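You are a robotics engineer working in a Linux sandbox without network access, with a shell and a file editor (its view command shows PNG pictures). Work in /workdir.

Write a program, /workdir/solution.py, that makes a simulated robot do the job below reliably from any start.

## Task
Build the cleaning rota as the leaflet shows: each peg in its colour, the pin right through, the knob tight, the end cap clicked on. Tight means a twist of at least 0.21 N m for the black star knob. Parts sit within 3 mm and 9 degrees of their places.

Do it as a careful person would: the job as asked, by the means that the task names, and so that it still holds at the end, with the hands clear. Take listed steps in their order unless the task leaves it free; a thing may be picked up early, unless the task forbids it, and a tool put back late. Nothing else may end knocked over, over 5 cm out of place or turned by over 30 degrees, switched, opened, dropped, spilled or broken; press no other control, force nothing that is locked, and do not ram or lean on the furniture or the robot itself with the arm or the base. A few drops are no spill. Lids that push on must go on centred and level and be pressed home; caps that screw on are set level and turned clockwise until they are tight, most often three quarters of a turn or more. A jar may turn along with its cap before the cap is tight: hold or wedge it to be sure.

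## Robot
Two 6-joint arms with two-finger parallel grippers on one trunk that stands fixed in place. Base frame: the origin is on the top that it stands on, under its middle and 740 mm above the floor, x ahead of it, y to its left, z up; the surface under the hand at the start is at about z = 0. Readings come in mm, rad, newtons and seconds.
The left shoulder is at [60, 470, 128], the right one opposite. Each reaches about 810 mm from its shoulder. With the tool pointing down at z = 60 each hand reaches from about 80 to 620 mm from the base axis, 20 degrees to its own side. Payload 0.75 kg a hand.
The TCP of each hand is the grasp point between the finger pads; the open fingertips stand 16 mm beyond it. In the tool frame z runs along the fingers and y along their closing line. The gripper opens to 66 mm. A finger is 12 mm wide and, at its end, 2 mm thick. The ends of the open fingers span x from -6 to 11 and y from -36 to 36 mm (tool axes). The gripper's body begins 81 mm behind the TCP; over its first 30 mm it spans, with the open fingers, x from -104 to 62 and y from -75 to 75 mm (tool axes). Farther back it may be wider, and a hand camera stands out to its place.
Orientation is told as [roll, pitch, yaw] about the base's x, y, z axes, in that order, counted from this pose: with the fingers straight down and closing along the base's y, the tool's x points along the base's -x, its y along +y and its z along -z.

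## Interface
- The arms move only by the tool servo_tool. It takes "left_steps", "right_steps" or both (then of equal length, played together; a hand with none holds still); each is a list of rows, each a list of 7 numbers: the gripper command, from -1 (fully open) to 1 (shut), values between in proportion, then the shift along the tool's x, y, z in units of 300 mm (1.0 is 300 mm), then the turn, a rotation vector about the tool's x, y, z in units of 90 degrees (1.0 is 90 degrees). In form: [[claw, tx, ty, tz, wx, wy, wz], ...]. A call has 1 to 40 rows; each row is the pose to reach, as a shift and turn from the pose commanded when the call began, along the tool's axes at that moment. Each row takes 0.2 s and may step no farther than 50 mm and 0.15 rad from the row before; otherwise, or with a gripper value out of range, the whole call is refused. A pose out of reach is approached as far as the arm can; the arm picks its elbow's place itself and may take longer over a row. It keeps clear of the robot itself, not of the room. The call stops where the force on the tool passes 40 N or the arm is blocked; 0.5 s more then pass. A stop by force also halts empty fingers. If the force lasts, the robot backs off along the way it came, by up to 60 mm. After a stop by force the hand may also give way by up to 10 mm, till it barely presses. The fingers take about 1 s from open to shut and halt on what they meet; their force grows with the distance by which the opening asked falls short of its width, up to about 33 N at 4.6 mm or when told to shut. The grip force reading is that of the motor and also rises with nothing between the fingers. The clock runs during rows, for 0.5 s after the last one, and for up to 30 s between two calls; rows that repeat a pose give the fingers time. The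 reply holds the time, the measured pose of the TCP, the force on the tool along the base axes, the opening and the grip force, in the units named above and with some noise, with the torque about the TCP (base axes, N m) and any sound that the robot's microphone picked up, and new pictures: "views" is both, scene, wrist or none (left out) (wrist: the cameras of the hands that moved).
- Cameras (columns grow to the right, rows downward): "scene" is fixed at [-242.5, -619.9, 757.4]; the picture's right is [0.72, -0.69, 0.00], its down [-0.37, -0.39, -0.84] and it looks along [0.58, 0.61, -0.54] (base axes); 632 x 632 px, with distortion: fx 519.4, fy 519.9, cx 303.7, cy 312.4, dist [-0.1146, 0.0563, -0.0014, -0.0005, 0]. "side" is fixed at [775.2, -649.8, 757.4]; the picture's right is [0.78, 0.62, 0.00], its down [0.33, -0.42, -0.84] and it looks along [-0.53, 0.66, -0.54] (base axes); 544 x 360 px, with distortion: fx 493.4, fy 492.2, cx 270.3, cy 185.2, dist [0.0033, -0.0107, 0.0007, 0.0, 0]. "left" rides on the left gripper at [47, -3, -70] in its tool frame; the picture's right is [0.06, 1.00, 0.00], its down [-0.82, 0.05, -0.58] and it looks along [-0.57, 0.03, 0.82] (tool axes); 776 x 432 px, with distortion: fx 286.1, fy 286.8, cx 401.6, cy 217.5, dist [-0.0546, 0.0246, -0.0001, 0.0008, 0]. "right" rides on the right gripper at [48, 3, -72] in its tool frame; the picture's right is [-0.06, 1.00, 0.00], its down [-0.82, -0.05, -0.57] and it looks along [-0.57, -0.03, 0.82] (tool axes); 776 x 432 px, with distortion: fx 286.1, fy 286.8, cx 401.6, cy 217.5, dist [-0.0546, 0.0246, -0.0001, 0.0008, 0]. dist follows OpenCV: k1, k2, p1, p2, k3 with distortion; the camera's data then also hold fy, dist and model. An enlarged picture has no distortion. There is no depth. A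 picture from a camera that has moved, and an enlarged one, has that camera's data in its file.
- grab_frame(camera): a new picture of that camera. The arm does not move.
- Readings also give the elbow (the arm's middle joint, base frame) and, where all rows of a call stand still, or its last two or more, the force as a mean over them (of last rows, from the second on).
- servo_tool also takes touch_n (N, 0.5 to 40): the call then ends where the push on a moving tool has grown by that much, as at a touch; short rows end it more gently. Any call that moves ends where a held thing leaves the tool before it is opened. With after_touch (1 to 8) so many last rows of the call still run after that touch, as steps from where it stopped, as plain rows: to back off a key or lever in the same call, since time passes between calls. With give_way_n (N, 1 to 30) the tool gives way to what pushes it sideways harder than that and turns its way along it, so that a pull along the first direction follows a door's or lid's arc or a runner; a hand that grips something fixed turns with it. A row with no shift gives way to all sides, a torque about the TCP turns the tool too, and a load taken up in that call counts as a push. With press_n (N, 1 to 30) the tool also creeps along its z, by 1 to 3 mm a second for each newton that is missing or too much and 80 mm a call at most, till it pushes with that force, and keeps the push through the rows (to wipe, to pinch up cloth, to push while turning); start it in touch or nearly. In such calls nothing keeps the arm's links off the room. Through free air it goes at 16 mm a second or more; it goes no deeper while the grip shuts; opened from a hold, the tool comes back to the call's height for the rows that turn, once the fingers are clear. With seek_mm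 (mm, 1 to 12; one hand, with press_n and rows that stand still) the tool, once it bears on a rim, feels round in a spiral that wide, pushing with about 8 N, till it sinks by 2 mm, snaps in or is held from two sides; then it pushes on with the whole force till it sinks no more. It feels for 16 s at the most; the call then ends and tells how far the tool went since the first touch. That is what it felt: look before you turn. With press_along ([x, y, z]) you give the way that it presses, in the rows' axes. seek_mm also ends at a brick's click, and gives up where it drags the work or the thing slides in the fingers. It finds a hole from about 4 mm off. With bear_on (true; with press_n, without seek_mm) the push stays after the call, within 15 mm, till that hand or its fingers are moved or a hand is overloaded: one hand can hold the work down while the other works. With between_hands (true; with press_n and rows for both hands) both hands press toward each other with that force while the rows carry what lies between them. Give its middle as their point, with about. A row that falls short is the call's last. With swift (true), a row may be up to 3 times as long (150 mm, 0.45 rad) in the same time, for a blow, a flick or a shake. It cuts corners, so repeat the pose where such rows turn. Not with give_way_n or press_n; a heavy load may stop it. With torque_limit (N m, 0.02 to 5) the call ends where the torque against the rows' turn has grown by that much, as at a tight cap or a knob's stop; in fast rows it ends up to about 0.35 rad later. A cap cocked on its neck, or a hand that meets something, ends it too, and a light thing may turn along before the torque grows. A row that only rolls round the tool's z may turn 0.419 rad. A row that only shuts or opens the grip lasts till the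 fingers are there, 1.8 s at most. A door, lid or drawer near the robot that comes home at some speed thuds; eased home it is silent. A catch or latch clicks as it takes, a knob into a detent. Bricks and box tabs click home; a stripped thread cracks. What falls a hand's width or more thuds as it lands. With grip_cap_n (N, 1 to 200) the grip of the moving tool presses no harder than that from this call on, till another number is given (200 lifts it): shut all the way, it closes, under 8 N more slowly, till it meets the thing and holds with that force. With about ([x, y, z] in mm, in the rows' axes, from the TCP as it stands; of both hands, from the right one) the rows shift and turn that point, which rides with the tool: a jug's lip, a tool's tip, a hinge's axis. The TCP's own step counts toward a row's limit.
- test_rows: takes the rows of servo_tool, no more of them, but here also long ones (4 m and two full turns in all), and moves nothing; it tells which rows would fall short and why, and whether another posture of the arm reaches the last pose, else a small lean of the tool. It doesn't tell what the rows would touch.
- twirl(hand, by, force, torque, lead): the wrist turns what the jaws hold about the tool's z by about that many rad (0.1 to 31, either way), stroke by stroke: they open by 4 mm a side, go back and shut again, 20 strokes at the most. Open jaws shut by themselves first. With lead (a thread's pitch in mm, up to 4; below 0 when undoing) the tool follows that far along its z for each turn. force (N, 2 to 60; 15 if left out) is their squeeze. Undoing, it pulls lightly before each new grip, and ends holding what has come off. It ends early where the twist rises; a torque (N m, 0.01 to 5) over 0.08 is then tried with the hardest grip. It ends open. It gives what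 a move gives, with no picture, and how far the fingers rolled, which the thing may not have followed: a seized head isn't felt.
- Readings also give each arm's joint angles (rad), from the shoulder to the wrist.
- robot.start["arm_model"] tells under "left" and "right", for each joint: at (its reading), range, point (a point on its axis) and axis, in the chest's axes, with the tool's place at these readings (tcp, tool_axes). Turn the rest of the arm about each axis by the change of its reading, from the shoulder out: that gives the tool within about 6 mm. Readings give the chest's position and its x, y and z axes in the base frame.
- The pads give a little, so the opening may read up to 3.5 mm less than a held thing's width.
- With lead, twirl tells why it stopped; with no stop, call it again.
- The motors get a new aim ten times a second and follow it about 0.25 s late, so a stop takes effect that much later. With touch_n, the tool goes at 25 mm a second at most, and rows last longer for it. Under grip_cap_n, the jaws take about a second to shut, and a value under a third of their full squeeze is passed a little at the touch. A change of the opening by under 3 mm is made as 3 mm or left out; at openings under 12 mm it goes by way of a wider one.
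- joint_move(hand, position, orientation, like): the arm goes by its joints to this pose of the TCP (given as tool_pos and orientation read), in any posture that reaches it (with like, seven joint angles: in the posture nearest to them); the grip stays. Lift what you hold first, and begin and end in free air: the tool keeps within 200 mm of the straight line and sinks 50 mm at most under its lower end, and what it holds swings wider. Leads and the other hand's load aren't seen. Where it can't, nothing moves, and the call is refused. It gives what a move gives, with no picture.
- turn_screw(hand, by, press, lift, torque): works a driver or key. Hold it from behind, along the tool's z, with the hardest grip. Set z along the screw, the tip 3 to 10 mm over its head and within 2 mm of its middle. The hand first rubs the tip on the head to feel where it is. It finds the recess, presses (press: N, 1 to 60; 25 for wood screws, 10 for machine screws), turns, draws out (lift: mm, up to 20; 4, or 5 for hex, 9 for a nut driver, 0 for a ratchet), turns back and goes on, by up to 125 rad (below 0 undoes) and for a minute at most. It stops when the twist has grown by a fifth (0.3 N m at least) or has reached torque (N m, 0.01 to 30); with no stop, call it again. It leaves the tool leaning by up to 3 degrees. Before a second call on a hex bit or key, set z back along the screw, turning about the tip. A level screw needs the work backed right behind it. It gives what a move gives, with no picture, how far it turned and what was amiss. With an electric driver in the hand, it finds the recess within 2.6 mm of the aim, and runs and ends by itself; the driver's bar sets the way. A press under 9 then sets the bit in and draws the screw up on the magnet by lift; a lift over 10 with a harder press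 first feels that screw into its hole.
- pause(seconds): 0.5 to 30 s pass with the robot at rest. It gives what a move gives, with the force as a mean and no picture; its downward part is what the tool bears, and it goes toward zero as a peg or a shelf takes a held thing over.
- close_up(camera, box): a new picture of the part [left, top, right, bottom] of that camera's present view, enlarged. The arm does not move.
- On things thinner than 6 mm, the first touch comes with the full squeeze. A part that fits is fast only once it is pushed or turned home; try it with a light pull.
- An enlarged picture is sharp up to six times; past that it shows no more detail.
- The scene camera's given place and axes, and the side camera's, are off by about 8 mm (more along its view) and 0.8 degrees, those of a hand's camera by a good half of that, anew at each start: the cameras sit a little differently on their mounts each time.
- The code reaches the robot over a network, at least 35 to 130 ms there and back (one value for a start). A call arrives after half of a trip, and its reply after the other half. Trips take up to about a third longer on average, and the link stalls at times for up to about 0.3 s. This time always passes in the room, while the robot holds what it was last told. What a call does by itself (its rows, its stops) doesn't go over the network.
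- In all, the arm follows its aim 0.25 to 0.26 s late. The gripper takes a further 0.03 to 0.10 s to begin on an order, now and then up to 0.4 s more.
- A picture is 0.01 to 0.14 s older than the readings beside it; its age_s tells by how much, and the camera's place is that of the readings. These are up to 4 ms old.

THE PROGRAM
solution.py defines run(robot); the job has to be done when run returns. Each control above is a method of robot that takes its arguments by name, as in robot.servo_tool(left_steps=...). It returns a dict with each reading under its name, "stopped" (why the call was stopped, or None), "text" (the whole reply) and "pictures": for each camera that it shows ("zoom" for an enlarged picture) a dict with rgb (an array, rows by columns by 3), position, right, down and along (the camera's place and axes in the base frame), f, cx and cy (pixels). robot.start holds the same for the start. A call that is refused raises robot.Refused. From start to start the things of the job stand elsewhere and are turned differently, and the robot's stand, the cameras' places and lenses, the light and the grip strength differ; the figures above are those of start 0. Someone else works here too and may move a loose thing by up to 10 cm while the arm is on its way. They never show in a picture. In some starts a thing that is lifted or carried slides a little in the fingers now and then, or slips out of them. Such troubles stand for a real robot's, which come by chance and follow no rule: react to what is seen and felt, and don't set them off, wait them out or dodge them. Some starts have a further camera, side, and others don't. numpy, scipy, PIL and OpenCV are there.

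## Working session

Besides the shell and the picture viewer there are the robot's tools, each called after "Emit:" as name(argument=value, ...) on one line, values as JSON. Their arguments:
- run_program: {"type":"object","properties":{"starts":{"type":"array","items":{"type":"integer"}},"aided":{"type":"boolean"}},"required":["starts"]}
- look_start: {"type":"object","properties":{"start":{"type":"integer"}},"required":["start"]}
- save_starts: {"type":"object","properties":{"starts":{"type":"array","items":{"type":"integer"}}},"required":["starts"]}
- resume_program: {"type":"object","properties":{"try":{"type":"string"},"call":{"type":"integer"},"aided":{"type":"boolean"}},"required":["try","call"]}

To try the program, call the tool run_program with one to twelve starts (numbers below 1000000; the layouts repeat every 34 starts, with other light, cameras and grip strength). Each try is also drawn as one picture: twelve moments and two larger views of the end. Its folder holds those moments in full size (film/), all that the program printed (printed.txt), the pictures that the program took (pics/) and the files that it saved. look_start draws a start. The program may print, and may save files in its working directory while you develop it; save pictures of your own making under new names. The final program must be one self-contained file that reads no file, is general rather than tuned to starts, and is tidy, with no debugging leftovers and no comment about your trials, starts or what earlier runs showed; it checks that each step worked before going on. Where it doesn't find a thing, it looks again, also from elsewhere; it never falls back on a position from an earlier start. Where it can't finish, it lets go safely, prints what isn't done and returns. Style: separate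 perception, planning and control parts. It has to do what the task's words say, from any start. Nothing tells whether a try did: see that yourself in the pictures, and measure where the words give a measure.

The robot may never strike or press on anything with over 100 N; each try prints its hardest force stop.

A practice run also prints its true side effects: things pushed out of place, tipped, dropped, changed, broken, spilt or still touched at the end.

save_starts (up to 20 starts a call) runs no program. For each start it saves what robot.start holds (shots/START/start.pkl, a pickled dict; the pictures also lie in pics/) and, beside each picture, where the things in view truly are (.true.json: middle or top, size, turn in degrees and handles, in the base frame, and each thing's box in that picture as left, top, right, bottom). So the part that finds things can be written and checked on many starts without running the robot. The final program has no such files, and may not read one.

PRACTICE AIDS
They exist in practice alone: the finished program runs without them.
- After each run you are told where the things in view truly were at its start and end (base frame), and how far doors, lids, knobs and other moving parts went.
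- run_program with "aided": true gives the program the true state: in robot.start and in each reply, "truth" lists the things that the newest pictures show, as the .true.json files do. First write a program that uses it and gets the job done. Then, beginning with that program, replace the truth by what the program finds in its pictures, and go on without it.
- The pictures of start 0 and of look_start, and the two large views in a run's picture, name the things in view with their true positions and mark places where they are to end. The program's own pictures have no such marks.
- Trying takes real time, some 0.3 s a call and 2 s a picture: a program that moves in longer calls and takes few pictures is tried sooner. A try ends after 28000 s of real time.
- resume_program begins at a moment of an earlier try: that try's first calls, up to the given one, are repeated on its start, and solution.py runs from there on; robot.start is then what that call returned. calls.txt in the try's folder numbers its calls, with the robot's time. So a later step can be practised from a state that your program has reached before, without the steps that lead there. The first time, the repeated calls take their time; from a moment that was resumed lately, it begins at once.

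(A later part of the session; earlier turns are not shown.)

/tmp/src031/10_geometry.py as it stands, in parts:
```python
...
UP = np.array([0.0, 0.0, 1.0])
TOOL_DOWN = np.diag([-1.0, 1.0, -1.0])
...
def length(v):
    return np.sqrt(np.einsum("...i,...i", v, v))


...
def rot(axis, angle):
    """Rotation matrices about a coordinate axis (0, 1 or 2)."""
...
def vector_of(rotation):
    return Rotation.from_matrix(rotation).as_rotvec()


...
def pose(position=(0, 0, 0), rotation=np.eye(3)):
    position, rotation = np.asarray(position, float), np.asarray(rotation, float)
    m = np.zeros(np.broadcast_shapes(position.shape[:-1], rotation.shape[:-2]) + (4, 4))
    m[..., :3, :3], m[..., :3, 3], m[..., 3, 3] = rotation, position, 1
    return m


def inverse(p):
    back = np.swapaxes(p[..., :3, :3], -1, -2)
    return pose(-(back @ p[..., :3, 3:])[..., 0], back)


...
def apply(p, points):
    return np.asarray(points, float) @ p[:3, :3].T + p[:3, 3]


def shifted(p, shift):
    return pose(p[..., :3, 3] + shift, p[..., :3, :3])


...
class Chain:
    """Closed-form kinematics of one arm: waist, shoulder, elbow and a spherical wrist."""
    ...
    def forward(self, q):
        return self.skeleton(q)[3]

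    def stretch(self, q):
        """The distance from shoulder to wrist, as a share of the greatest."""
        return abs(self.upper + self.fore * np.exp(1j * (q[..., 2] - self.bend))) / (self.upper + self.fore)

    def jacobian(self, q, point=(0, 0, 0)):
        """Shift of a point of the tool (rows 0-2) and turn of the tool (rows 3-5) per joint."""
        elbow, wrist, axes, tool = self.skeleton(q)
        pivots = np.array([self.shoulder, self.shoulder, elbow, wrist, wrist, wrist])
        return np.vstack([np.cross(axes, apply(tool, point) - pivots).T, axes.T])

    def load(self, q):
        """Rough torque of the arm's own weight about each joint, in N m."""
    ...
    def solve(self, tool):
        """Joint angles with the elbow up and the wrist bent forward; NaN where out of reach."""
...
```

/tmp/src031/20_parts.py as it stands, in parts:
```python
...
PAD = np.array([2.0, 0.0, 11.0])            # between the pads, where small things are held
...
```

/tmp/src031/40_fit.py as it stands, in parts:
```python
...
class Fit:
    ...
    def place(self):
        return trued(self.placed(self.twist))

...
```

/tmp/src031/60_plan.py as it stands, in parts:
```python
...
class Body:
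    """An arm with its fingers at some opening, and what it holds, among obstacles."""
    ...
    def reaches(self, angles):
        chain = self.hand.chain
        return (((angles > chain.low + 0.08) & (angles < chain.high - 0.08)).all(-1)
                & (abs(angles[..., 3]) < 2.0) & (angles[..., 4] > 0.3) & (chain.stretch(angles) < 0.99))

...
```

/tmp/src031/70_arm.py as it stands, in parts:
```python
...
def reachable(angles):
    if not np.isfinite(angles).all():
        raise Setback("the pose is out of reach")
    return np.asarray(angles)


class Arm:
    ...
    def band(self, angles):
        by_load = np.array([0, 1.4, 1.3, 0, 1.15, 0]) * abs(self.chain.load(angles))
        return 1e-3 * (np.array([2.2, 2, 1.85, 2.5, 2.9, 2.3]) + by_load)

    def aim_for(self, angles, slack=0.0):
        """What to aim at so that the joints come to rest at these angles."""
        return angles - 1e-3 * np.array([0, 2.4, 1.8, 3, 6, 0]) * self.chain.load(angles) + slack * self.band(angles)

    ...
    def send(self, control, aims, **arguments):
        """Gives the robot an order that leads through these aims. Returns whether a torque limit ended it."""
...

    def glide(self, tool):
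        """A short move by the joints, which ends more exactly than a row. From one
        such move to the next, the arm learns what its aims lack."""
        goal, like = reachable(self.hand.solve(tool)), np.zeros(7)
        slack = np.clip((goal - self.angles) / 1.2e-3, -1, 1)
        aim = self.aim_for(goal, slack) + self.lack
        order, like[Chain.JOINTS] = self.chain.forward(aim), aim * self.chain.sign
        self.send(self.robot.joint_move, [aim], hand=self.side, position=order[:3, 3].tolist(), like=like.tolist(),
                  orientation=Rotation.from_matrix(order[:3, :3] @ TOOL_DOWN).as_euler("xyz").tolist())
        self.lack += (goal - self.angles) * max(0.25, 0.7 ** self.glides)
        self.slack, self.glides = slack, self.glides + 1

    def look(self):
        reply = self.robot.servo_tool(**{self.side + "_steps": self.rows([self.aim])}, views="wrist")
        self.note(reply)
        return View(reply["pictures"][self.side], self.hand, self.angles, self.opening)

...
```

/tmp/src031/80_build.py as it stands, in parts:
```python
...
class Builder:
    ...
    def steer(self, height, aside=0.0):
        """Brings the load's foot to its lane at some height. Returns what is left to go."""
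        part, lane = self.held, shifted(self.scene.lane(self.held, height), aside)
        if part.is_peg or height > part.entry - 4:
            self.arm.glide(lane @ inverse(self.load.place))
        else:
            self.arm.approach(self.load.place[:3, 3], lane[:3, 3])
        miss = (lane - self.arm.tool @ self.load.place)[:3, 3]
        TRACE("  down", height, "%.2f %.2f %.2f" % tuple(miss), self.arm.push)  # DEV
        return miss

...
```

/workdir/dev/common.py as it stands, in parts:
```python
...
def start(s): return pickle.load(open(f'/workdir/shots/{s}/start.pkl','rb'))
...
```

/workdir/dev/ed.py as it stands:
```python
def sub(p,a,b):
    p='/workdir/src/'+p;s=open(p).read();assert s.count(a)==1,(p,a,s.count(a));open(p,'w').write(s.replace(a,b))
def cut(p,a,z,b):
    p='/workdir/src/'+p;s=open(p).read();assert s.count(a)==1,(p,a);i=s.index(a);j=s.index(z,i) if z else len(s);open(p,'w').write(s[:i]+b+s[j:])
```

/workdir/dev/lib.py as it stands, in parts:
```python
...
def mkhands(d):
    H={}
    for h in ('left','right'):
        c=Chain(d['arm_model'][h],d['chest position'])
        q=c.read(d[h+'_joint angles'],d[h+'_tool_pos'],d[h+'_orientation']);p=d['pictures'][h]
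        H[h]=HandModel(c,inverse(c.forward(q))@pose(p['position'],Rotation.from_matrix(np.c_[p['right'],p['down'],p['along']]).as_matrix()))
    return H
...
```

```bash
cd /workdir && cat src/40_fit.py src/45_votes.py; sed -n 1,75p src/30_views.py; cat dev/t68.py; cat dev/lib.py
```

```text
# ======================================================================================
# Perception: fitting a shape's edges to views
# ======================================================================================

class Outline:
    """Points along those edges of a shape that a view can show, with their outward normals."""

    def __init__(self, shape, place, view, screens=(), lenient=False):
        spacing = 3 * length(apply(place, shape.middle) - view.eye) / view.focal[0]
        points, tangents, paints = shape.rims(place, view.project, spacing)
        seen = read_at(view.free, view.project(points)) & (view.depth(points) > 30)
        seen[seen] = ~shape.hides(place, view.eye, points[seen], -0.2)
        for thing in screens:
            seen[seen] = ~thing.shape.hides(thing.place, view.eye, points[seen], 1.0)
        self.view, self.points, self.paints, self.share = view, points[seen], paints[seen], seen.mean()
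        along = unit(view.project(self.points + 0.1 * unit(tangents[seen])) - view.project(self.points))
        self.normals = along[:, ::-1] * [-1, 1]
        if lenient:
            plain = (np.minimum(*self.sides(view.project(self.points))) < 0.5) | (UNPAINTED[self.paints] > 0)
            self.points, self.paints, self.normals = self.points[plain], self.paints[plain], self.normals[plain]

    def sides(self, pixels):
        """How like each edge's paint the picture is just inside and just outside of it."""
        return [LIKENESS[self.paints, read_at(self.view.labels, pixels + step * self.normals)] for step in (-2.0, 2.5)]

    def support(self, points):
        """From 0 to 1: how well the picture shows the right edge at each of the moved points."""
        pixels, (nx, ny) = self.view.project(points), self.normals.T
        edge = (read_at(self.view.edges, pixels) * np.c_[nx * nx - ny * ny, 2 * nx * ny]).sum(-1).clip(0) / 127
        return (0.25 + 0.75 * edge) * (0.25 + 0.75 * self.painted(pixels))

    def painted(self, pixels):
        return np.maximum(np.subtract(*self.sides(pixels)), UNPAINTED[self.paints])

    def offsets(self, reach):
        """How far out along its normal each edge shows in the picture, and how surely."""
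        steps = np.arange(-reach - 0.5, reach + 0.6, 0.5)
        pixels = self.view.project(self.points) + steps[:, None, None] * self.normals
        across = self.normals[:, ::-1] * [-1, 1]
        profile = np.mean([cv2.remap(self.view.rgb, (pixels + k * across).astype(np.float32), None,
                                     cv2.INTER_CUBIC) for k in (-1, 0, 1)], 0)
        slope = 2 * ndimage.gaussian_filter1d(profile, 1.3, 0, 1, mode="nearest") / (profile.mean((0, 2))[:, None] + 30)
        strength = length(slope) * (slope.sum(-1) * SHADE[self.paints] >= 0)
        low, peak, high = strength[:-2], strength[1:-1], strength[2:]
        merit = ((peak > low) & (peak >= high)) * peak ** 2 / (peak ** 2 + 0.06 ** 2) \
            * (0.3 + 0.7 * self.painted(pixels[1:-1]))
        best = (merit * np.exp(-(steps[1:-1, None] / reach) ** 2)).argmax(0), np.arange(len(self.points))
        fine = 0.25 * (high - low)[best] / np.maximum((2 * peak - low - high)[best], 1e-6)
        return steps[1:-1][best[0]] + fine.clip(-0.5, 0.5), merit[best]


class Fit:
    """Moves a shape from a guessed place to where it best matches some views. The spread tells
    how far it may shift along, and turn about, the axes of a frame, by default one at its middle.
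    A lenient fit leaves out the edges that lie before something of the same colour."""

    def __init__(self, shape, place, views, spread, frame=None, screens=(), lenient=False):
        self.shape, self.guess, self.screens, self.lenient = shape, place, screens, lenient
        self.spread, middle = np.r_[spread[:3], np.radians(spread[3:])], apply(place, shape.middle)
        self.frame, self.twist = pose(middle) if frame is None else frame, np.zeros(6)
        merits = [view.shows(middle, shape.radius) / length(view.eye - middle) for view in views]
        self.views = [views[k] for k in np.argsort(merits)[-7:]]

    def placed(self, twist):
        twist = twist * self.spread
        move = pose(twist[..., :3], Rotation.from_rotvec(twist[..., 3:]).as_matrix())
        return self.frame @ move @ inverse(self.frame) @ self.guess

    @property
    def place(self):
        return trued(self.placed(self.twist))

    def outlines(self):
        outlines = [Outline(self.shape, self.place, view, self.screens, self.lenient) for view in self.views]
        return [outline for outline in outlines if len(outline.points) > 5]

    def search(self, tries=400):
        chance = np.random.default_rng(0)
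        for width in (1.0, 0.4, 0.15):
            twists = self.twist + width * np.vstack([np.zeros(6), chance.normal(size=(tries, 6))])
            moves, total = self.placed(twists) @ inverse(self.place), np.zeros(len(twists))
            for outline in self.outlines():
                total += outline.support(outline.points @ moves[:, :3, :3].transpose(0, 2, 1)
                                         + moves[:, None, :3, 3]).sum(1)
            self.twist = twists[total.argmax()] * (self.spread > 0)
        return self

    def refine(self, *close_ups):
        self.views = [*self.views, *close_ups]
        for reach in (3.5, 2.5, 2.0):
            moves = self.placed(self.twist + 1e-3 * np.eye(6)) @ inverse(self.place)
            slopes, offsets, merits = [np.zeros((0, 7))], [[]], [[]]
            for outline in self.outlines():
                pixels = outline.view.project(outline.points)
                shifts = [outline.view.project(apply(move, outline.points)) - pixels for move in moves]
                # The last unknown is by how much blur and glare swell all the edges.
                slopes.append(np.c_[1e3 * (shifts * outline.normals).sum(-1).T, np.full(len(pixels), 0.2)])
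                offset, merit = outline.offsets(reach)
                offsets.append(offset)
                merits.append(merit)
            slopes, offsets, merits = map(np.concatenate, (slopes, offsets, merits))
            change = np.zeros(7)
            for scale in (reach / 2, reach / 3, 0.6, 0.6):
                weighted = slopes.T * 3 * merits / (1 + ((offsets - slopes @ change) / scale) ** 2) ** 1.5
                change = np.linalg.solve(weighted @ slopes + np.eye(7), weighted @ offsets - np.r_[self.twist, 0])
            self.twist = self.twist + change[:6]
        outlines = self.outlines()
        self.seen = sum(outline.share for outline in outlines)
        self.score = sum(o.share * o.support(o.points).mean() for o in outlines) / (self.seen + 0.02)
        return self


# ======================================================================================
# Perception: searching the table
# ======================================================================================

class Votes:
    """For each cell of the space just above the table, how many views see each paint there."""

    CORNER, CELL, SIZE = np.array([-120.0, -510.0, 0.0]), np.array([3.0, 3.0, 4.0]), (290, 470, 16)

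    def __init__(self, views):
        self.views, self.counts = views, np.zeros((PAINTS.index("cream"), *self.SIZE), np.uint8)
        for view in views:
            labels = np.where(view.free, view.labels + 1, 0).astype(np.uint8)
            lens = np.vstack([np.c_[np.diag(view.focal), view.centre], UP]) @ view.camera[:3, :3].T
            near = length(self.spots(0) - view.eye) < 1.9 * view.eye[2]
            for level in range(self.SIZE[2]):
                corner = self.CORNER + level * self.CELL * UP - view.eye
                mapping = lens @ np.c_[np.diag(self.CELL)[:, [1, 0]], corner]
                seen = near * cv2.warpPerspective(labels, mapping, self.SIZE[1::-1],
                                                  flags=cv2.INTER_NEAREST | cv2.WARP_INVERSE_MAP)
                cells = np.nonzero(seen)
                self.counts[(seen[cells] - 1, *cells, level)] += 1
        self.total, self.shares = self.counts.sum(0, np.uint8), {}

    def spots(self, z):
        return np.dstack([*np.indices(self.SIZE[:2]), np.zeros(self.SIZE[:2])]) * self.CELL + self.CORNER + z * UP

    def share(self, paint):
        if paint not in self.shares:
            votes = sum(weight * count for weight, count in zip(LIKENESS[PAINTS.index(paint)], self.counts) if weight)
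            self.shares[paint] = (votes / (self.total + np.float32(0.7))).astype(np.float16)
        return self.shares[paint]

    def heights(self):
        """How high things may stand, given that no view sees the table through them."""
        return self.CELL[2] * np.cumprod((self.share("table") < 0.15) & (self.total > 0), 2, np.uint8).sum(2)

    @classmethod
    def cells(cls, points):
        return np.rint((points - cls.CORNER) / cls.CELL).astype(int)

    def read(self, field, point):
        """The value that a map of the table, or of the space above it, has nearest to a point."""
        return field[tuple(self.cells(point).clip(0, np.subtract(self.SIZE, 1))[:field.ndim])]

    @classmethod
    def footprint(cls, pieces):
        mask = np.zeros(cls.SIZE[:2], np.uint8)
        for corners in pieces:
            cv2.fillConvexPoly(mask, cv2.convexHull(cls.cells(corners)[:, 1::-1].astype(np.int32)), 1)
        return mask > 0

    def guesses(self, shape, posture, ground):
        """The likeliest places of a shape in a posture, best first, as (merit, place). The ground
        gives the height of what it may rest on, and is NaN where it cannot be."""
        inset = max(2.5, shape.radius / 20)
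        points, tangents, paints = shape.rims(posture, lambda spots: spots[:, :2] * [1, -1], 2.5 * inset)
        points, inward, paints = (a[~PLAIN[paints]] for a in (points, unit(np.cross(UP, tangents)), paints))
        main = np.bincount(paints).argmax()
        spots = self.blots(PAINTS[main], points[paints == main], ground)
        even = np.ptp(length(points[paints == main, :2])) < 1 and shape.radius < 50
        yaws = np.linspace(0, 2 * np.pi, 1 if even else int(3 * shape.radius / inset), endpoint=False)
        merits, strides = np.zeros((len(spots), len(yaws)), np.float32), np.array(self.total.strides)
        starts = (self.cells(spots) @ strides)[:, None]
        for sign, step in ((1, inset), (-1, -1.6 * inset)):
            for probe, paint in zip(points + step * inward, paints):
                reach = self.cells(rot(2, yaws) @ probe + self.CORNER) @ strides
                merits += sign / len(points) * self.share(PAINTS[paint]).take(starts + reach, mode="clip")
        found = []
        while len(found) < 4 and merits.max(initial=0) > 0.05:
            spot, turn = np.unravel_index(merits.argmax(), merits.shape)
            found.append((merits[spot, turn], pose(spots[spot], rot(2, yaws[turn])) @ posture))
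            merits[np.outer(length(spots - spots[spot]) < shape.radius, np.cos(yaws - yaws[turn]) > -0.5)] = 0
        return found

    def blots(self, paint, rim, ground):
        """The spots on the ground over which the paint gathers in about the size of a rim."""
        spots, size = self.spots(np.nan_to_num(ground)[..., None]), length(rim[:, :2]).mean()
        level = self.cells(spots + rim[:, 2].mean() * UP)[..., 2:].clip(0, self.SIZE[2] - 1)
        blot = np.take_along_axis(self.share(paint), level, 2)[..., 0].astype(np.float32) * (ground >= 0)
        blot = ndimage.uniform_filter(ndimage.maximum_filter(blot, 3), int(size / 2)) * (ground >= 0)
        hopeful = (blot > 0.2) & (blot > 0.8 * ndimage.maximum_filter(blot, int(size / 2)))
        return spots[ndimage.binary_dilation(hopeful, iterations=2) & (ground >= 0)]

# ======================================================================================
# Perception: hand cameras and their calibration
# ======================================================================================

class HandModel:
    """Where a hand and its camera truly are for given joint readings."""

    SPREAD = np.r_[np.radians([1, 0.5, 0.5, 2.5, 1.5, 2.5]), np.radians([0, 0.02, 0.05, 0.1, 0.1, 0]),
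                   3, 3, 6, np.radians([0.35, 0.35, 0.35]), 2, 2, 1, np.radians([0.4, 0.4, 0])]

    def __init__(self, chain, mount):
        self.chain, self.given_mount = chain, mount
        self.adjust(np.zeros(len(self.SPREAD)))

    def adjust(self, errors):
        """Takes the errors of joints, sag, camera mount and arm base, in units of SPREAD."""
        self.errors = errors
        self.offset, self.sag, shift, turn, slide, lean = np.split(errors * self.SPREAD, [6, 12, 15, 18, 21])
        self.mount = self.given_mount @ pose(shift, rot_of(turn))
        self.base = turned(pose(slide), rot_of(lean), self.chain.shoulder)

    def tool(self, angles):
        return self.base @ self.chain.forward(angles + self.offset + self.sag * self.chain.load(angles))

    def camera(self, angles):
        return self.tool(angles) @ self.mount

    def as_read(self, shift):
        """A true shift, in the axes that the readings are given in."""
        return shift @ self.base[:3, :3] @ rot(2, self.offset[0])

    def solve(self, tool):
        angles = self.chain.solve(inverse(self.base) @ tool) - self.offset
        return angles - self.sag * self.chain.load(angles)


class View:
    """One undistorted picture of a hand's camera, with the readings it was taken at."""

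    def __init__(self, picture, hand, read, opening):
        self.hand, self.read, self.opening, self.exposure = hand, read, opening, 1.0
        self.focal = np.array([picture["f"], picture.get("fy", picture["f"])])
        self.centre = np.array([picture["cx"], picture["cy"]]) - 0.5
        self.rgb = np.ascontiguousarray(picture["rgb"], np.uint8)
        self.size = np.array(self.rgb.shape[1::-1])
        if picture.get("dist") is not None:
            lens = np.vstack([np.c_[np.diag(self.focal), self.centre], UP])
            maps = cv2.initUndistortRectifyMap(lens, np.array(picture["dist"], float), None, lens,
                                               tuple(self.size), cv2.CV_32FC1)
            self.rgb = cv2.remap(self.rgb, *maps, cv2.INTER_CUBIC, borderMode=cv2.BORDER_REPLICATE)
        self.locate()

    def locate(self):
        self.tool = self.hand.tool(self.read)
        self.camera = self.tool @ self.hand.mount
        self.eye = self.camera[:3, 3]
        fingers = self.cover(apply(self.tool, finger_pieces(self.opening)))
        self.free = cv2.dilate(fingers, None, iterations=int(2 + self.focal[0] / 200)) == 0
        self.free[[0, 1, -2, -1]] = self.free[:, [0, 1, -2, -1]] = False

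    def cover(self, pieces):
        """The mask of the pixels that show these convex pieces."""
        mask = np.zeros(self.rgb.shape[:2], np.uint8)
        for corners in pieces:
            cv2.fillConvexPoly(mask, cv2.convexHull(np.rint(self.project(corners)).astype(np.int32)), 1)
        return mask

    def specks(self):
        """Rays, sizes and descriptors of the small marks in the picture."""
        sift = cv2.SIFT_create(900, contrastThreshold=0.025, enable_precise_upscale=True)
        keys, marks = sift.detectAndCompute(cv2.cvtColor(self.rgb, cv2.COLOR_RGB2GRAY),
                                            self.free.astype(np.uint8))
        spots = np.array([(*key.pt, key.size) for key in keys]).reshape(-1, 3)
from lib import *
import warnings;warnings.simplefilter('ignore')
H=mkhands(start(0))['left'];c=H.chain
class Sim(Arm):
    def __init__(s,rng,q):
        s.chain=c;s.hand=H;s.rng=rng;s.se=rng.normal(size=6)*[1.2,2.5,1.8,3,2,3]*1e-3;s.be=rng.normal(size=6).clip(-1.3,2)*[.6,1.5,1.1,1,.7,.9]*1e-3
        s.q=q+rng.normal(size=6)*[2,3,3,5,4,5]*1e-3;s.angles=s.q.copy();s.slack=np.sign(np.linalg.solve(c.jacobian(q),[0,0,-1,0,0,0]));s.aim=s.aim_for(s.q,s.slack);s.lags=[]
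    def glide(s,aim):
        Ji=np.linalg.inv(c.jacobian(s.q));a=aim+Ji@(s.rng.normal(size=6)*[.3,.3,.3,7e-4,7e-4,7e-4]);a=a-(s.aim_for(s.q)-s.q)-s.se;b=s.band(s.q)+s.be
        s.q=np.clip(s.q,a-b,a+b);s.q+=.04*(a-s.q)*(abs(a-s.q)<b*.99);s.angles=s.q+Ji@(s.rng.normal(size=6)*[.06,.06,.06,4e-4,4e-4,4e-4]);s.aim,s.slack=aim,np.clip(s.slack+(aim-s.aim)/s.band(aim),-1,1)
    def old(s,point,goal,k):
        if k==0: s.glide(s.aim_for(H.solve(goal),s.slack));return
        if k==1: m=H.solve(goal)-s.angles;s.glide(s.aim+m+(np.sign(m)-s.slack)*s.band(s.angles));return
        s.approach(point,apply(goal,point),True)
    def bias(s,way,P):
        if not s.lags: return np.zeros(6),np.zeros(6)
        d,r=np.array(s.lags).transpose(1,0,2);w=abs(d)*(1+P['opp']+(1-P['opp'])*d*way)/2*P['dec']**np.arange(len(d))[::-1,None]
        return (w*r).sum(0)/(w.sum(0)+P['eps']),w.sum(0)
    def go(s,move,P,idle=0):
        q=s.angles;way=np.where(move!=0,np.sign(move),idle);s.glide(s.aim_for(q+move,way)+s.bias(way,P)[0]);dq=s.angles-q
        d=np.where(abs(dq)>1.2e-3,np.sign(dq),0);d=np.where(move!=0,way,d*P['idlelearn']);s.lags.append((d,s.aim-s.aim_for(s.angles,d)))
    def ik(s,point,goal,k,P):
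        m=H.solve(goal)-s.angles;J=c.jacobian(s.angles,point)*np.array([1,1,P['z'],P['t'],P['t'],P['t']/3])[:,None]
        s.go(m*(abs(m)*length(J.T)>P['th']),P)
    def lsq(s,point,goal,k,P):
        J=c.jacobian(s.angles,point)*np.array([1,1,P['z'],P['t'],P['t'],P['t']/3])[:,None];miss=J@(H.solve(goal)-s.angles)
        sets=np.array(list(np.ndindex(*[2]*6)));moves=sets*(np.linalg.pinv(J*sets[:,None])@miss)
        var=np.array([P['n']**2+P['u']**2/(1+P['k']*s.bias(np.full(6,w),P)[1]) for w in(-1,1)])*1e-6*length(J.T)**2
        cost=length(miss-moves@J.T)**2+(moves<0)@var[0]+(moves>0)@var[1];s.go(moves[cost.argmin()],P)
def trial(f,N=150):
    E=[];rng=np.random.default_rng(1)
    while len(E)<N:
        r=rng.uniform(200,630);pit=np.radians(rng.choice([0,15,-15,28,-28,53]));R=rot(2,rng.uniform(-3,3))@TOOL_DOWN@rot(1,pit);foot=c.shoulder*[1,1,0]+[r,0,22]
        tool=pose(foot+27*UP-R@PAD,R);point=apply(inverse(tool),foot);q=H.solve(shifted(tool,33*UP))
        if not Body(H,30,[]).reaches(H.solve(tool)) or abs(q[3])>1.2 or c.stretch(q)>.96: continue
        s=Sim(np.random.default_rng(len(E)),q);e=[]
        for k,h in enumerate([29,24.5,22,20,18.5,17.2,14.8,12.5,10.8,9.1,7.4,5.7,4,2.3,.8]):
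            g=shifted(tool,h*UP);f(s,point,g,k);T=c.forward(s.q);d=apply(T,point)-apply(g,point);e.append([*d,length(d[:2]),57*length(vector_of(T[:3,:3]@R.T)[:2])])
        E.append(e)
    E=np.array(E)[:,5:];return 'rad %.2f tan %.2f z %.2f lat %.2f tilt %.2f'%tuple(np.sqrt((E**2).mean((0,1))))+' >0.9: %.3f'%(E[...,3]>.9).mean()
P0=dict(opp=.3,dec=.85,eps=.15,z=.3,t=20,th=.3,n=.5,u=2,k=3,idlelearn=1)
if __name__=='__main__':
    print('old',trial(Sim.old))
    for fn,var in ((Sim.ik,[{},dict(th=.15),dict(th=.5)]),(Sim.lsq,[{},dict(n=.2),dict(n=.8),dict(u=0),dict(z=.5),dict(t=10),dict(t=40),dict(dec=1),dict(idlelearn=0),dict(opp=.6)])):
        for v in var: print(fn.__name__,v,trial(lambda s,*a:fn(s,*a,{**P0,**v})))
import glob,os,sys,time
def TRACE(*a): pass
for f in sorted(glob.glob('/workdir/src/*.py')): exec(compile(open(f).read(),f,'exec'))
from common import *
np.set_printoptions(precision=2,suppress=True,linewidth=170)
def mkhands(d):
    H={}
    for h in ('left','right'):
        c=Chain(d['arm_model'][h],d['chest position'])
        q=c.read(d[h+'_joint angles'],d[h+'_tool_pos'],d[h+'_orientation']);p=d['pictures'][h]
        H[h]=HandModel(c,inverse(c.forward(q))@pose(p['position'],Rotation.from_matrix(np.c_[p['right'],p['down'],p['along']]).as_matrix()))
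    return H
def loadrun(run,tags=None):
    L=pickle.load(open(f'/workdir/runs/{run}/log.pkl','rb'));H=mkhands(L[0][2])
    files={c:sorted(glob.glob(f'/workdir/runs/{run}/pics/*_{c}.png'),key=lambda f:int(os.path.basename(f).split('_')[0])) for c in ('left','right','zoom','scene','side')}
    V=[];last=None
    for c in files:
        k=sum(c in r['pictures'] for _,_,r,_ in L);files[c]=files[c][len(files[c])-k:] if k else []
    for n,(name,kw,r,tag) in enumerate(L):
        if 'left_tool_pos' in r: last=r
        for c,p in r['pictures'].items():
            f=files[c].pop(0) if files[c] else None;h=kw['camera'] if c=='zoom' else c
            if f and h in H and (tags is None or tag in tags) and name!='start':
                q=H[h].chain.read(last[h+'_joint angles'],last[h+'_tool_pos'],last[h+'_orientation'])
                v=View(dict(p,rgb=np.array(Image.open(f))[...,:3]),H[h],q,last[h+'_width']);v.tag=tag;v.side=h;v.file=f;v.call=n;v.zoom=c=='zoom';v.exposure=.77 if v.zoom else 1;V.append(v)
    return L,H,V
class Past:
    """A finished run: views and state by trace call."""
    def __init__(s,run):
        s.run=run;s.L=pickle.load(open(f'/workdir/runs/{run}/log.pkl','rb'));s.S=pickle.load(open(f'/workdir/runs/{run}/state.pkl','rb'));s.maps=s.S.pop('maps');s.H=mkhands(s.L[0][2])
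        for h,(e,t) in zip(s.H.values(),s.S[max(s.S)]['hands']): h.adjust(e);h.table=t
        files={c:sorted(glob.glob(f'/workdir/runs/{run}/pics/*_{c}.png'),key=lambda f:int(os.path.basename(f).split('_')[0])) for c in ('left','right','zoom')}
        for c in files:
            k=sum(c in r['pictures'] for _,_,r,_ in s.L[1:]);files[c]=files[c][len(files[c])-k:] if k else []
        s.pics={};last=None
        for n,(name,kw,r,tag) in list(enumerate(s.L))[1:]:
            if 'left_tool_pos' in r: last=r
            for c,p in r['pictures'].items():
                if c in files: s.pics[n]=(files[c].pop(0),kw['camera'] if c=='zoom' else c,p,last,c=='zoom')
        s.T=[l.split() for l in open(f'/workdir/runs/{run}/trace.txt') if l[:1].isdigit()]
    def view(s,n):
        f,h,p,r,z=s.pics[n];H=s.H[h]
        v=View(dict(p,rgb=np.array(Image.open(f))[...,:3]),H,H.chain.read(r[h+'_joint angles'],r[h+'_tool_pos'],r[h+'_orientation']),r[h+'_width']);v.call=n;v.exposure=.77 if z else 1;return v
    def scene(s,n):
        sc=Scene(make_parts(),[h.chain.shoulder for h in s.H.values()]);S=s.S[n]
        for p in sc.parts+sc.holders+[sc.board]: vars(p).update(S['parts'][p.name])
        sc.fixed,sc.clutter=([Thing(Shape([Solid(c) for c in cs]),pl) for cs,pl in S[k]] for k in ('fixed','clutter'));sc.bare,sc.tidy=(m.astype(float) for m in s.maps);return sc
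def drawfit(fit,v,size=384,zoom=1.3):
    m=apply(fit.place,fit.shape.middle);c=v.project(m);r=min(330,max(20,zoom*fit.shape.radius*v.focal[0]/max(v.depth(m),30)));k=size/2/r
    im=cv2.warpAffine(v.rgb,np.array([[k,0,size/2-k*c[0]],[0,k,size/2-k*c[1]]]),(size,size),flags=cv2.INTER_CUBIC)
    for p in v.project(Outline(fit.shape,fit.place,v,fit.screens).points): cv2.circle(im,tuple(int(a) for a in np.rint((p-c)*k+size/2)),0 if k<1.5 else 1,(255,0,255),-1)
    return im
```

```bash
cd /workdir/dev && cat > t74.py <<'EOF'
from lib import *
import warnings;warnings.simplefilter('ignore')
H=mkhands(start(0))['left'];c=H.chain
class Sim(Arm):
    def __init__(s,rng,q):
        s.chain=c;s.hand=H;s.rng=rng;s.se=rng.normal(size=6)*[1.2,2.5,1.8,3,2,3]*1e-3;s.be=rng.normal(size=6).clip(-1.3,2)*[.6,1.5,1.1,1,.7,.9]*1e-3
        s.q=q+rng.normal(size=6)*[2,3,3,5,4,5]*1e-3;s.angles=s.q.copy();s.slack=np.sign(np.linalg.solve(c.jacobian(q),[0,0,-1,0,0,0]));s.aim=s.aim_for(s.q,s.slack);s.lack=np.zeros(6);s.glides=0;s.rn=np.zeros(3);s.n=np.zeros(6);s.turns=0
    def move(s,aim):
        if length(vector_of(c.forward(aim)[:3,:3]@c.forward(s.aim)[:3,:3].T))>1e-6: s.rn=s.rng.normal(size=3)*1.7e-3;s.turns+=1
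        else: s.rn=s.rn*KEEP
        Ji=np.linalg.inv(c.jacobian(s.q));a=aim+Ji@np.r_[s.rng.normal(size=3)*.3,s.rn];a=a-(s.aim_for(s.q)-s.q)-s.se;b=s.band(s.q)+s.be
        s.q=np.clip(s.q,a-b,a+b);s.q+=.04*(a-s.q)*(abs(a-s.q)<b*.99);s.angles=s.q+Ji@(s.rng.normal(size=6)*[.06,.06,.06,4e-4,4e-4,4e-4]);s.aim,s.slack=aim,np.clip(s.slack+(aim-s.aim)/s.band(aim),-1,1)
    def cur(s,point,tool,k,P):
        goal=H.solve(tool);slack=np.clip((goal-s.angles)/1.2e-3,-1,1);s.move(s.aim_for(goal,slack)+s.lack);s.lack+=(goal-s.angles)*max(.25,.7**s.glides);s.glides+=1
    def new(s,point,tool,k,P):
        goal=H.solve(tool);m0=P['m0']*1e-3;b=s.band(s.angles);target=apply(tool,point)
        turn=k<P['kt'] and length(vector_of(tool[:3,:3]@s.tool[:3,:3].T))>P['tol']
        order=c.forward(s.aim_for(goal,np.clip((goal-s.angles)/m0,-1,1))+s.lack if turn else s.aim)
        for _ in range(P['it']):
            aim=c.solve(order);pull=aim-s.lack-s.aim_for(s.angles);rest=s.angles+pull-b*np.clip(pull/(b+m0),-1,1)
            order=shifted(order,P['g']*(target-apply(H.tool(rest),point)))
        q=s.angles;s.move(aim)
        if P['per']:
            w=np.clip(np.maximum(abs(rest-q),abs(s.angles-q))/m0,0,1);s.lack+=(rest-s.angles)*np.maximum(P['lo'],1/(1+P['r']*s.n));s.n+=w
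        else: s.lack+=(rest-s.angles)*max(P['lo'],1/(1+P['r']*s.glides));s.glides+=1
KEEP=0
def trial(f,hs,N=100):
    E=[];rng=np.random.default_rng(1);tn=0
    while len(E)<N:
        r=rng.uniform(200,630);pit=np.radians(rng.choice([0,15,-15,28,-28,53]));R=rot(2,rng.uniform(-3,3))@TOOL_DOWN@rot(1,pit);foot=c.shoulder*[1,1,0]+[r,0,22]
        tool=pose(foot+27*UP-R@PAD,R);point=apply(inverse(tool),foot);q=H.solve(shifted(tool,33*UP))
        if not Body(H,30,[]).reaches(H.solve(tool)) or abs(q[3])>1.2 or c.stretch(q)>.96: continue
        s=Sim(np.random.default_rng(len(E)),q);e=[]
        for k,h in enumerate(hs):
            if k==3: tool=shifted(tool,s.rng.normal(size=3)*[.35,.35,0])
            g=shifted(tool,h*UP);f(s,point,g,k);T=c.forward(s.q);d=apply(T,point)-apply(g,point);e.append([*d,length(d[:2]),57*length(vector_of(T[:3,:3]@R.T)[:2])])
        E.append(e);tn+=s.turns
    E=np.array(E)[:,np.array(hs)<16]
    return 'rad %.2f tan %.2f z %.2f lat %.2f tilt %.2f'%tuple(np.sqrt((E**2).mean((0,1))))+' any>0.9: %.2f turns %.1f'%((E[...,3]>.9).any(1).mean(),tn/N)
P0=dict(m0=1.2,kt=4,tol=.008,it=15,g=.8,per=0,lo=.25,r=.6)
hs=[28,25,22,19.5,17.8,15,13,10.5,8.6,6.6,4.7,2.7,.8]
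if __name__=='__main__':
    print('cur',trial(lambda s,*a:s.cur(*a,P0),hs))
    for v in [{},dict(per=1),dict(m0=.5),dict(m0=2),dict(lo=.12),dict(r=1,lo=.1),dict(tol=.005),dict(tol=.012),dict(kt=2),dict(it=40,g=.5)]: print(v,trial(lambda s,*a:s.new(*a,{**P0,**v}),hs))
EOF
time python3 t74.py; grep -n -B8 -A6 "^424 " ../runs/031_start12/trace.txt | cut -c1-150 | head -40
```

```text
cur rad 0.41 tan 0.31 z 0.55 lat 0.51 tilt 0.15 any>0.9: 0.38 turns 13.0
{} rad 0.48 tan 0.22 z 0.51 lat 0.53 tilt 0.58 any>0.9: 0.46 turns 1.1
{'per': 1} rad 0.48 tan 0.22 z 0.50 lat 0.53 tilt 0.57 any>0.9: 0.46 turns 1.1
{'m0': 0.5} rad 0.44 tan 0.24 z 0.47 lat 0.50 tilt 0.57 any>0.9: 0.33 turns 1.1
{'m0': 2} rad 0.50 tan 0.23 z 0.56 lat 0.55 tilt 0.56 any>0.9: 0.42 turns 1.2
{'lo': 0.12} rad 0.47 tan 0.22 z 0.50 lat 0.52 tilt 0.58 any>0.9: 0.38 turns 1.1
{'r': 1, 'lo': 0.1} rad 0.47 tan 0.21 z 0.49 lat 0.52 tilt 0.58 any>0.9: 0.36 turns 1.1
{'tol': 0.005} rad 0.47 tan 0.21 z 0.51 lat 0.52 tilt 0.45 any>0.9: 0.42 turns 2.1
{'tol': 0.012} rad 0.48 tan 0.21 z 0.50 lat 0.53 tilt 0.61 any>0.9: 0.44 turns 0.6
{'kt': 2} rad 0.47 tan 0.21 z 0.49 lat 0.52 tilt 0.53 any>0.9: 0.45 turns 0.8
{'it': 40, 'g': 0.5} rad 0.47 tan 0.22 z 0.51 lat 0.52 tilt 0.59 any>0.9: 0.40 turns 1.2
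289-418   track board  #153 s0.77 v0.12 [0.1 0 0.1 0 0 0.1]
290-418   track disc  #154 s0.76 v0.26 [0.0 0 0 0 0 0]
291-418    zoom #155 s0.75 v0.37 [0.0 0 0 0.1 0 0]
292-419   down 19.5 1.19 -0.79 1.21 1.2
293-420   down 17.8 -0.99 0.65 0.17 0.7
294-421   down 16.9 -0.38 -0.20 -0.63 -0.4
295-422   down 15 -0.74 0.72 -1.29 3.4
296-423   down 13 -0.30 0.60 -1.05 4.3
297:424   down 10.5 -0.40 0.14 -0.23 4.4
298-425   down 8.6 0.15 -0.28 0.22 1.1
299-426   down 6.6 -0.06 -0.01 0.80 3.2
300-427   down 4.7 -0.12 0.10 -1.03 1.3
301-428   down 2.7 -0.03 -0.19 0.50 1.7
302-429   down 0.8 0.08 -0.43 -0.16 3.6
303-432   track yellow peg  #156 s0.69 v0.59 [-0.2 -0.3 0.1 0.1 -0.7 -0.1]
real	1m35.950s
user	1m35.845s
sys	0m0.086s
```

```bash
cd /workdir/dev && cat > t75.py <<'EOF'
from t74 import *
import t74
def ahead(s,point,tool,k,P):
    goal=H.solve(tool);m0=P['m0']*1e-3;b=s.band(s.angles);target=apply(tool,point)
    turn=k<P['kt'] and length(vector_of(tool[:3,:3]@s.tool[:3,:3].T))>P['tol']
    if not turn: tool=shifted(s.tool,target-apply(s.tool,point));goal=H.solve(tool)
    slack=np.clip((H.solve(shifted(tool,-P['la']*UP))-s.angles)/m0,-1,1);aim=s.aim_for(goal,slack)+s.lack
    if not turn:
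        o=c.forward(aim);R=c.forward(s.aim)[:3,:3];aim=c.solve(pose(apply(o,point)-R@point,R))
    pull=aim-s.lack-s.aim_for(s.angles);rest=s.angles+pull-np.clip(pull,-b,b)
    q=s.angles;s.move(aim)
    if P['per']==2: rest=np.where(abs(H.solve(shifted(tool,-UP))-goal)<1e-4,goal,rest)
    if P['per']==3: rest=goal
    if P['per']==1:
        w=np.clip(np.maximum(abs(rest-q),abs(s.angles-q))/m0,0,1);s.lack+=(rest-s.angles)*np.maximum(P['lo'],1/(1+P['r']*s.n));s.n+=w
    else: s.lack+=(rest-s.angles)*max(P['lo'],1/(1+P['r']*s.glides));s.glides+=1
def plain(s,point,tool,k,P):
    # constant orientation, integrator, waist by model
    target=apply(tool,point);goal=H.solve(tool)
    if k<P['kt']:
        slack=np.clip((H.solve(shifted(tool,-P['la']*UP))-s.angles)/1.2e-3,-1,1);s.move(s.aim_for(goal,slack)+s.lack);s.lack+=(goal-s.angles)*(1,.5,.3,.3)[k];s.cart=apply(c.forward(s.aim_for(goal,np.r_[0,slack[1:]])+s.lack),point)-target;return
    R=c.forward(s.aim)[:3,:3];t=rot(2,s.angles[0])[:,1];miss=(target-apply(s.tool,point))@t;r=length((target-c.shoulder)[:2])
    s.move(c.solve(pose(target+s.cart+t*np.clip(miss/P['w'],-1,1)*2.2e-3*r-R@point,R)))
    s.cart+=(target-apply(s.tool,point))*max(P['lo'],1/(P['n0']+P['r']*s.glides));s.glides+=1
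P0=dict(m0=1.2,kt=4,tol=.008,per=0,lo=.15,r=.7,la=8,w=.5,n0=1.5)
if __name__=='__main__':
    for v in [{},dict(kt=99,tol=0),dict(kt=99,tol=0,per=3),dict(la=3),dict(la=20),dict(per=1),dict(per=2),dict(per=3),dict(m0=.6),dict(tol=0,kt=2),dict(lo=.3)]: print(v,trial(lambda s,*a:ahead(s,*a,{**P0,**v}),hs))
    for v in [dict(kt=1),dict(kt=2),dict(kt=2,lo=.3),dict(kt=2,w=.3),dict(kt=2,n0=1)]: print('plain',v,trial(lambda s,*a:plain(s,*a,{**P0,**v}),hs))
EOF
time python3 t75.py
```

```text
{} rad 0.43 tan 0.21 z 1.10 lat 0.48 tilt 0.25 any>0.9: 0.13 turns 0.9
{'kt': 99, 'tol': 0} rad 0.40 tan 0.32 z 0.58 lat 0.51 tilt 0.15 any>0.9: 0.35 turns 13.0
{'kt': 99, 'tol': 0, 'per': 3} rad 0.40 tan 0.30 z 0.64 lat 0.50 tilt 0.15 any>0.9: 0.35 turns 13.0
{'la': 3} rad 0.52 tan 0.21 z 1.00 lat 0.56 tilt 0.30 any>0.9: 0.21 turns 1.0
{'la': 20} rad 0.32 tan 0.20 z 0.39 lat 0.38 tilt 0.20 any>0.9: 0.10 turns 0.9
{'per': 1} rad 0.42 tan 0.21 z 1.10 lat 0.47 tilt 0.25 any>0.9: 0.12 turns 0.9
{'per': 2} rad 0.41 tan 0.19 z 1.07 lat 0.45 tilt 0.26 any>0.9: 0.14 turns 0.9
{'per': 3} rad 0.38 tan 0.19 z 0.58 lat 0.43 tilt 0.28 any>0.9: 0.14 turns 0.9
{'m0': 0.6} rad 0.42 tan 0.21 z 1.00 lat 0.47 tilt 0.26 any>0.9: 0.13 turns 0.9
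{'tol': 0, 'kt': 2} rad 0.34 tan 0.20 z 0.42 lat 0.40 tilt 0.16 any>0.9: 0.08 turns 2.0
{'lo': 0.3} rad 0.44 tan 0.21 z 1.08 lat 0.49 tilt 0.26 any>0.9: 0.14 turns 0.9
plain {'kt': 1} rad 0.48 tan 0.19 z 0.63 lat 0.52 tilt 0.33 any>0.9: 0.17 turns 1.0
plain {'kt': 2} rad 0.36 tan 0.21 z 0.48 lat 0.41 tilt 0.19 any>0.9: 0.14 turns 2.0
plain {'kt': 2, 'lo': 0.3} rad 0.36 tan 0.21 z 0.47 lat 0.42 tilt 0.19 any>0.9: 0.17 turns 2.0
plain {'kt': 2, 'w': 0.3} rad 0.36 tan 0.20 z 0.48 lat 0.41 tilt 0.19 any>0.9: 0.17 turns 2.0
plain {'kt': 2, 'n0': 1} rad 0.41 tan 0.21 z 0.51 lat 0.46 tilt 0.20 any>0.9: 0.19 turns 2.0
real	0m36.625s
user	0m36.711s
sys	0m0.064s
```

```bash
cd /workdir/dev && cat > t76.py <<'EOF'
from t75 import *
P1=dict(P0,la=20,tol=0,kt=2)
for v in [{},dict(la=40),dict(per=3),dict(per=2),dict(m0=.7),dict(m0=2),dict(lo=.1,r=1),dict(lo=.2,r=.4),dict(kt=3),dict(kt=1),dict(per=3,m0=.7),dict(per=3,lo=.25)]: print(v,trial(lambda s,*a:ahead(s,*a,{**P1,**v}),hs,200))
t74.KEEP=1;print('keep',trial(lambda s,*a:ahead(s,*a,P1),hs,200));t74.KEEP=0
print('4mm',trial(lambda s,*a:ahead(s,*a,P1),[28,25,22,19.5,17.8,15,12,8.3,4.5,.8],200))
EOF
python3 t76.py
```

```text
{} rad 0.34 tan 0.20 z 0.40 lat 0.39 tilt 0.17 any>0.9: 0.09 turns 2.0
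{'la': 40} rad 0.34 tan 0.21 z 0.40 lat 0.40 tilt 0.16 any>0.9: 0.09 turns 2.0
{'per': 3} rad 0.38 tan 0.22 z 0.49 lat 0.44 tilt 0.19 any>0.9: 0.14 turns 2.0
{'per': 2} rad 0.34 tan 0.19 z 0.40 lat 0.39 tilt 0.17 any>0.9: 0.10 turns 2.0
{'m0': 0.7} rad 0.34 tan 0.22 z 0.41 lat 0.41 tilt 0.17 any>0.9: 0.13 turns 2.0
{'m0': 2} rad 0.34 tan 0.23 z 0.40 lat 0.41 tilt 0.16 any>0.9: 0.10 turns 2.0
{'lo': 0.1, 'r': 1} rad 0.34 tan 0.20 z 0.40 lat 0.39 tilt 0.16 any>0.9: 0.09 turns 2.0
{'lo': 0.2, 'r': 0.4} rad 0.35 tan 0.21 z 0.41 lat 0.40 tilt 0.17 any>0.9: 0.12 turns 2.0
{'kt': 3} rad 0.32 tan 0.21 z 0.42 lat 0.39 tilt 0.12 any>0.9: 0.09 turns 3.0
{'kt': 1} rad 0.33 tan 0.21 z 0.40 lat 0.39 tilt 0.32 any>0.9: 0.14 turns 1.0
{'per': 3, 'm0': 0.7} rad 0.38 tan 0.23 z 0.49 lat 0.45 tilt 0.19 any>0.9: 0.16 turns 2.0
{'per': 3, 'lo': 0.25} rad 0.38 tan 0.22 z 0.48 lat 0.44 tilt 0.19 any>0.9: 0.17 turns 2.0
keep rad 0.34 tan 0.21 z 0.41 lat 0.40 tilt 0.20 any>0.9: 0.12 turns 2.0
4mm rad 0.33 tan 0.22 z 0.40 lat 0.40 tilt 0.16 any>0.9: 0.07 turns 2.0
```

```bash
cd /workdir/dev && cat > /tmp/e.py <<'EOF'
from ed import *
cut('70_arm.py','    def glide(self, tool):','    def look(self)','''    def glide(self, tool, point):
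        """One short step down, made by the joints, which ends more exactly than a row. An order that
        turns the tool scatters more, so the later steps only bring one point of the tool to its place.
        From step to step, the arm learns what its aims lack."""
        def eased(new, old):
            return new if turns else shifted(old, apply(new, point) - apply(old, point))

        turns = self.glides < 3 or length(vector_of(tool[:3, :3] @ self.tool[:3, :3].T)) > 0.02
        goal, ahead = reachable(self.hand.solve(shifted(eased(tool, self.tool), np.outer([0, -20], UP))))
        slack, band = np.clip((ahead - self.angles) / 1.2e-3, -1, 1), self.band(goal)
        order = eased(self.chain.forward(self.aim_for(goal, slack) + self.lack), self.chain.forward(self.aim))
        aim, like = reachable(self.chain.solve(order)), np.zeros(7)
        pull, like[Chain.JOINTS] = aim - self.lack - self.aim_for(self.angles), aim * self.chain.sign
        expected = self.angles + pull - np.clip(pull, -band, band)
        self.send(self.robot.joint_move, [aim], hand=self.side, position=order[:3, 3].tolist(), like=like.tolist(),
                  orientation=Rotation.from_matrix(order[:3, :3] @ TOOL_DOWN).as_euler("xyz").tolist())
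        self.slack, self.glides = slack, self.glides + 1
        self.lack += (expected - self.angles) / min(self.glides, 8)

''')
sub('80_build.py','self.arm.glide(lane @ inverse(self.load.place))','self.arm.glide(lane @ inverse(self.load.place), self.load.place[:3, 3])')
EOF
PYTHONPATH=. python3 /tmp/e.py; awk '/PLATE/{f=1} f' ../runs/031_start2/trace.txt | cut -c1-130 | grep -v "track [a-z]* peg" | head -100
```

```text
906 PLATE right 0.0 1.4 relay t1162 cpu112
908   track plate  #347 s0.81 v0.60 [0.2 0.6 0 0 0 0]
913   shut 4.8 [-1.8 -0.7 -0.2] [0.8 1.1 0.5]
915   held #348 s0.69 v0.60 [0.1 0.3 -0.4 -0.3 0.6 0.1] or #349 s0.69 v0.60 [0.2 0.3 -0.7 -0.2 0.9 0.2]
917   held #350 s0.72 v0.61 [0 -0.1 0.6 -0.1 -0.5 0] or #351 s0.73 v0.61 [0.0 -0.1 0.7 -0.1 -0.6 0]
924   track plate  #352 s0.83 v1.00 [0.5 -0.2 0 0 0 0.2]
926 PLATE left 0.0 0.2  t1385 cpu113
929   track plate  #353 s0.73 v0.80 [-0.5 -0.3 0 0 0 0.1]
934   shut 4.8 [-0.2 -0.1 -2.0] [0.1 0.4 1.0]
936   held #354 s0.76 v0.42 [0.1 -0.4 0.4 -0.5 0.1 0.1] or #355 s0.77 v0.42 [0.0 -0.2 2.7 -0.2 0 0.1]
939   held #356 s0.81 v0.42 [0.0 0 0 0 0 0] or #357 s0.82 v0.42 [0.0 0 0 0 0.1 -0.1]
939   track board  #358 s0.79 v0.11 [-0.3 0 -0.1 0 0 -0.1]
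940   down 22.0 0.07 -0.92 0.87 1.1
941   down 19.0 0.28 0.53 0.58 -0.6
942   down 16.0 -0.16 0.77 -1.08 -2.6
944   held #359 s0.86 v0.42 [0.0 0 0 0 0 0] or #360 s0.86 v0.42 [0.0 0 0 0 0 0]
944    zoom #361 s0.84 v0.56 [0 0 0 0 0 0]
944   track board  #362 s0.76 v0.10 [0.2 0 -0.1 0 0 0.1]
945   down 13.5 -0.16 0.51 -0.87 3.3
946   down 11.8 0.70 -0.27 1.10 3.0
947   down 10.9 -0.11 0.31 -0.70 0.2
948   down 9.0 -0.44 0.11 -0.55 7.8
949   down 7.0 -0.43 0.46 -1.90 6.3
950   down 4.5 -0.78 0.63 -2.98 9.6
951   more 4.8 9.8
952   down 1.0 -0.50 -0.22 -3.42 16.1
953   more 4.4 17.5
956   held #363 s0.76 v0.42 [0.0 0 -0.1 0.5 -0.8 -0.6] or #364 s0.69 v0.47 [0.4 -0.2 -0.9 0.5 -7.0 0.3]
956   track board  #365 s0.78 v0.11 [0.1 -0.1 0.2 0 0 -0.1]
957   down 22.0 0.79 -0.52 0.15 -0.8
958   down 19.0 -0.33 0.61 0.71 2.5
959   down 16.0 -0.12 -0.18 -0.17 3.1
961   held #366 s0.79 v0.42 [0 -0.3 -0.1 0.9 -0.2 0] or #367 s0.79 v0.42 [-0.6 -0.4 -1.2 0.8 -0.3 -0.1]
961    zoom #368 s0.73 v0.54 [0 -0.1 -0.1 0.4 0.3 0]
961   track board  #369 s0.79 v0.10 [-0.4 0.4 -0.2 0 0 0]
962   down 13.5 -0.57 -0.36 0.10 -0.5
963   down 11.8 -0.23 -0.59 -1.64 0.0
964   down 10.9 -0.86 0.46 -1.13 4.2
965   down 10.3 -0.72 1.13 -1.08 5.8
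968   held #370 s0.66 v0.42 [0.0 0.1 0 -0.3 0.3 0.4] or #371 s0.74 v0.41 [0.4 0.5 0.8 -1.4 -2.3 0.7]
968   track board  #372 s0.78 v0.10 [0.1 -0.3 0.2 0 0 0]
969   down 22.0 -0.00 -0.48 1.07 -0.5
970   down 19.0 0.61 1.03 -0.87 2.5
971   down 16.0 -0.29 -0.25 -0.02 3.5
973   held #373 s0.75 v0.42 [0.0 0.4 0.1 -1.3 -0.9 0.1] or #374 s0.63 v0.42 [-0.6 -0.5 -1.7 1.0 0.7 -0.1]
973    zoom #375 s0.73 v0.55 [-0.1 0 -0.1 -0.1 -0.2 0]
973   track board  #376 s0.77 v0.09 [0.1 0 0 0 0 0]
974   down 13.5 -0.18 -0.45 -1.01 -1.0
975   down 11.8 0.85 0.31 0.87 4.1
976   down 10.9 0.61 0.11 0.92 -1.8
977   down 10.3 0.56 -0.34 -0.38 -1.7
980   held #377 s0.86 v0.42 [-0.2 -0.1 -0.3 0.1 -0.6 0.1] or #378 s0.86 v0.43 [-0.4 0 -0.2 0 -0.5 0.1]
980   track board  #379 s0.79 v0.10 [0.1 0.1 -0.1 0 0 0]
981   down 22.0 0.22 -0.42 -0.11 -2.0
982   down 19.0 -0.33 -0.28 0.72 3.9
983   down 16.0 0.23 -0.40 0.89 -1.9
985   held #380 s0.83 v0.43 [0.0 0 0 -0.2 -0.1 -0.1] or #381 s0.86 v0.42 [0.5 0.1 0.5 -0.1 -1.3 0.1]
985    zoom #382 s0.81 v0.56 [0.0 0 0 0 0 0]
985   track board  #383 s0.77 v0.09 [0.0 -0.2 0 0 0 0]
986   down 13.5 -0.96 0.25 -0.88 -1.8
987   down 11.8 0.11 -0.29 1.27 -0.9
988   down 9.0 -0.23 0.01 -0.05 8.8
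989   down 7.0 -0.27 0.05 -2.01 4.4
990   more 8.7 9.5
991   down 4.5 -0.32 -0.41 -0.54 10.1
992   down 1.0 -0.39 0.25 -3.04 13.0
993   more 3.9 18.3
996   track plate  #384 s0.80 v0.49 [0.2 0.8 0.8 -0.4 -0.3 -0.1]
1005   track board  #385 s0.81 v1.13 [-0.3 0.2 0.2 0 -0.1 0]
1005   track spacer  #386 s0.00 v0.00 [0.0 0 0 0 0 0]
1005   track disc  #387 s0.80 v1.62 [0.1 0.1 -0.1 0.1 0 -0.1]
1005   track pointer  #388 s0.83 v1.40 [0.3 -0.8 -2.4 -9.2 2.6 -0.7]
1005   track pin  #389 s0.67 v1.50 [0.0 -0.1 0.8 0.4 0.3 -0.3]
1005   track collar  #398 s0.00 v0.00 [0.0 0 0 0 0 0]
1005   track knob  #399 s0.59 v2.01 [-0.2 0 0.4 -0.2 -0.3 0]
1005   track cap  #400 s0.82 v2.21 [0.1 0.3 -1.2 -0.2 0.5 1.0]
1005   track plate  #401 s0.76 v0.77 [4.1 0.2 1.9 -0.1 -4.8 -0.3]
1007 END cpu 120 mem 428
```

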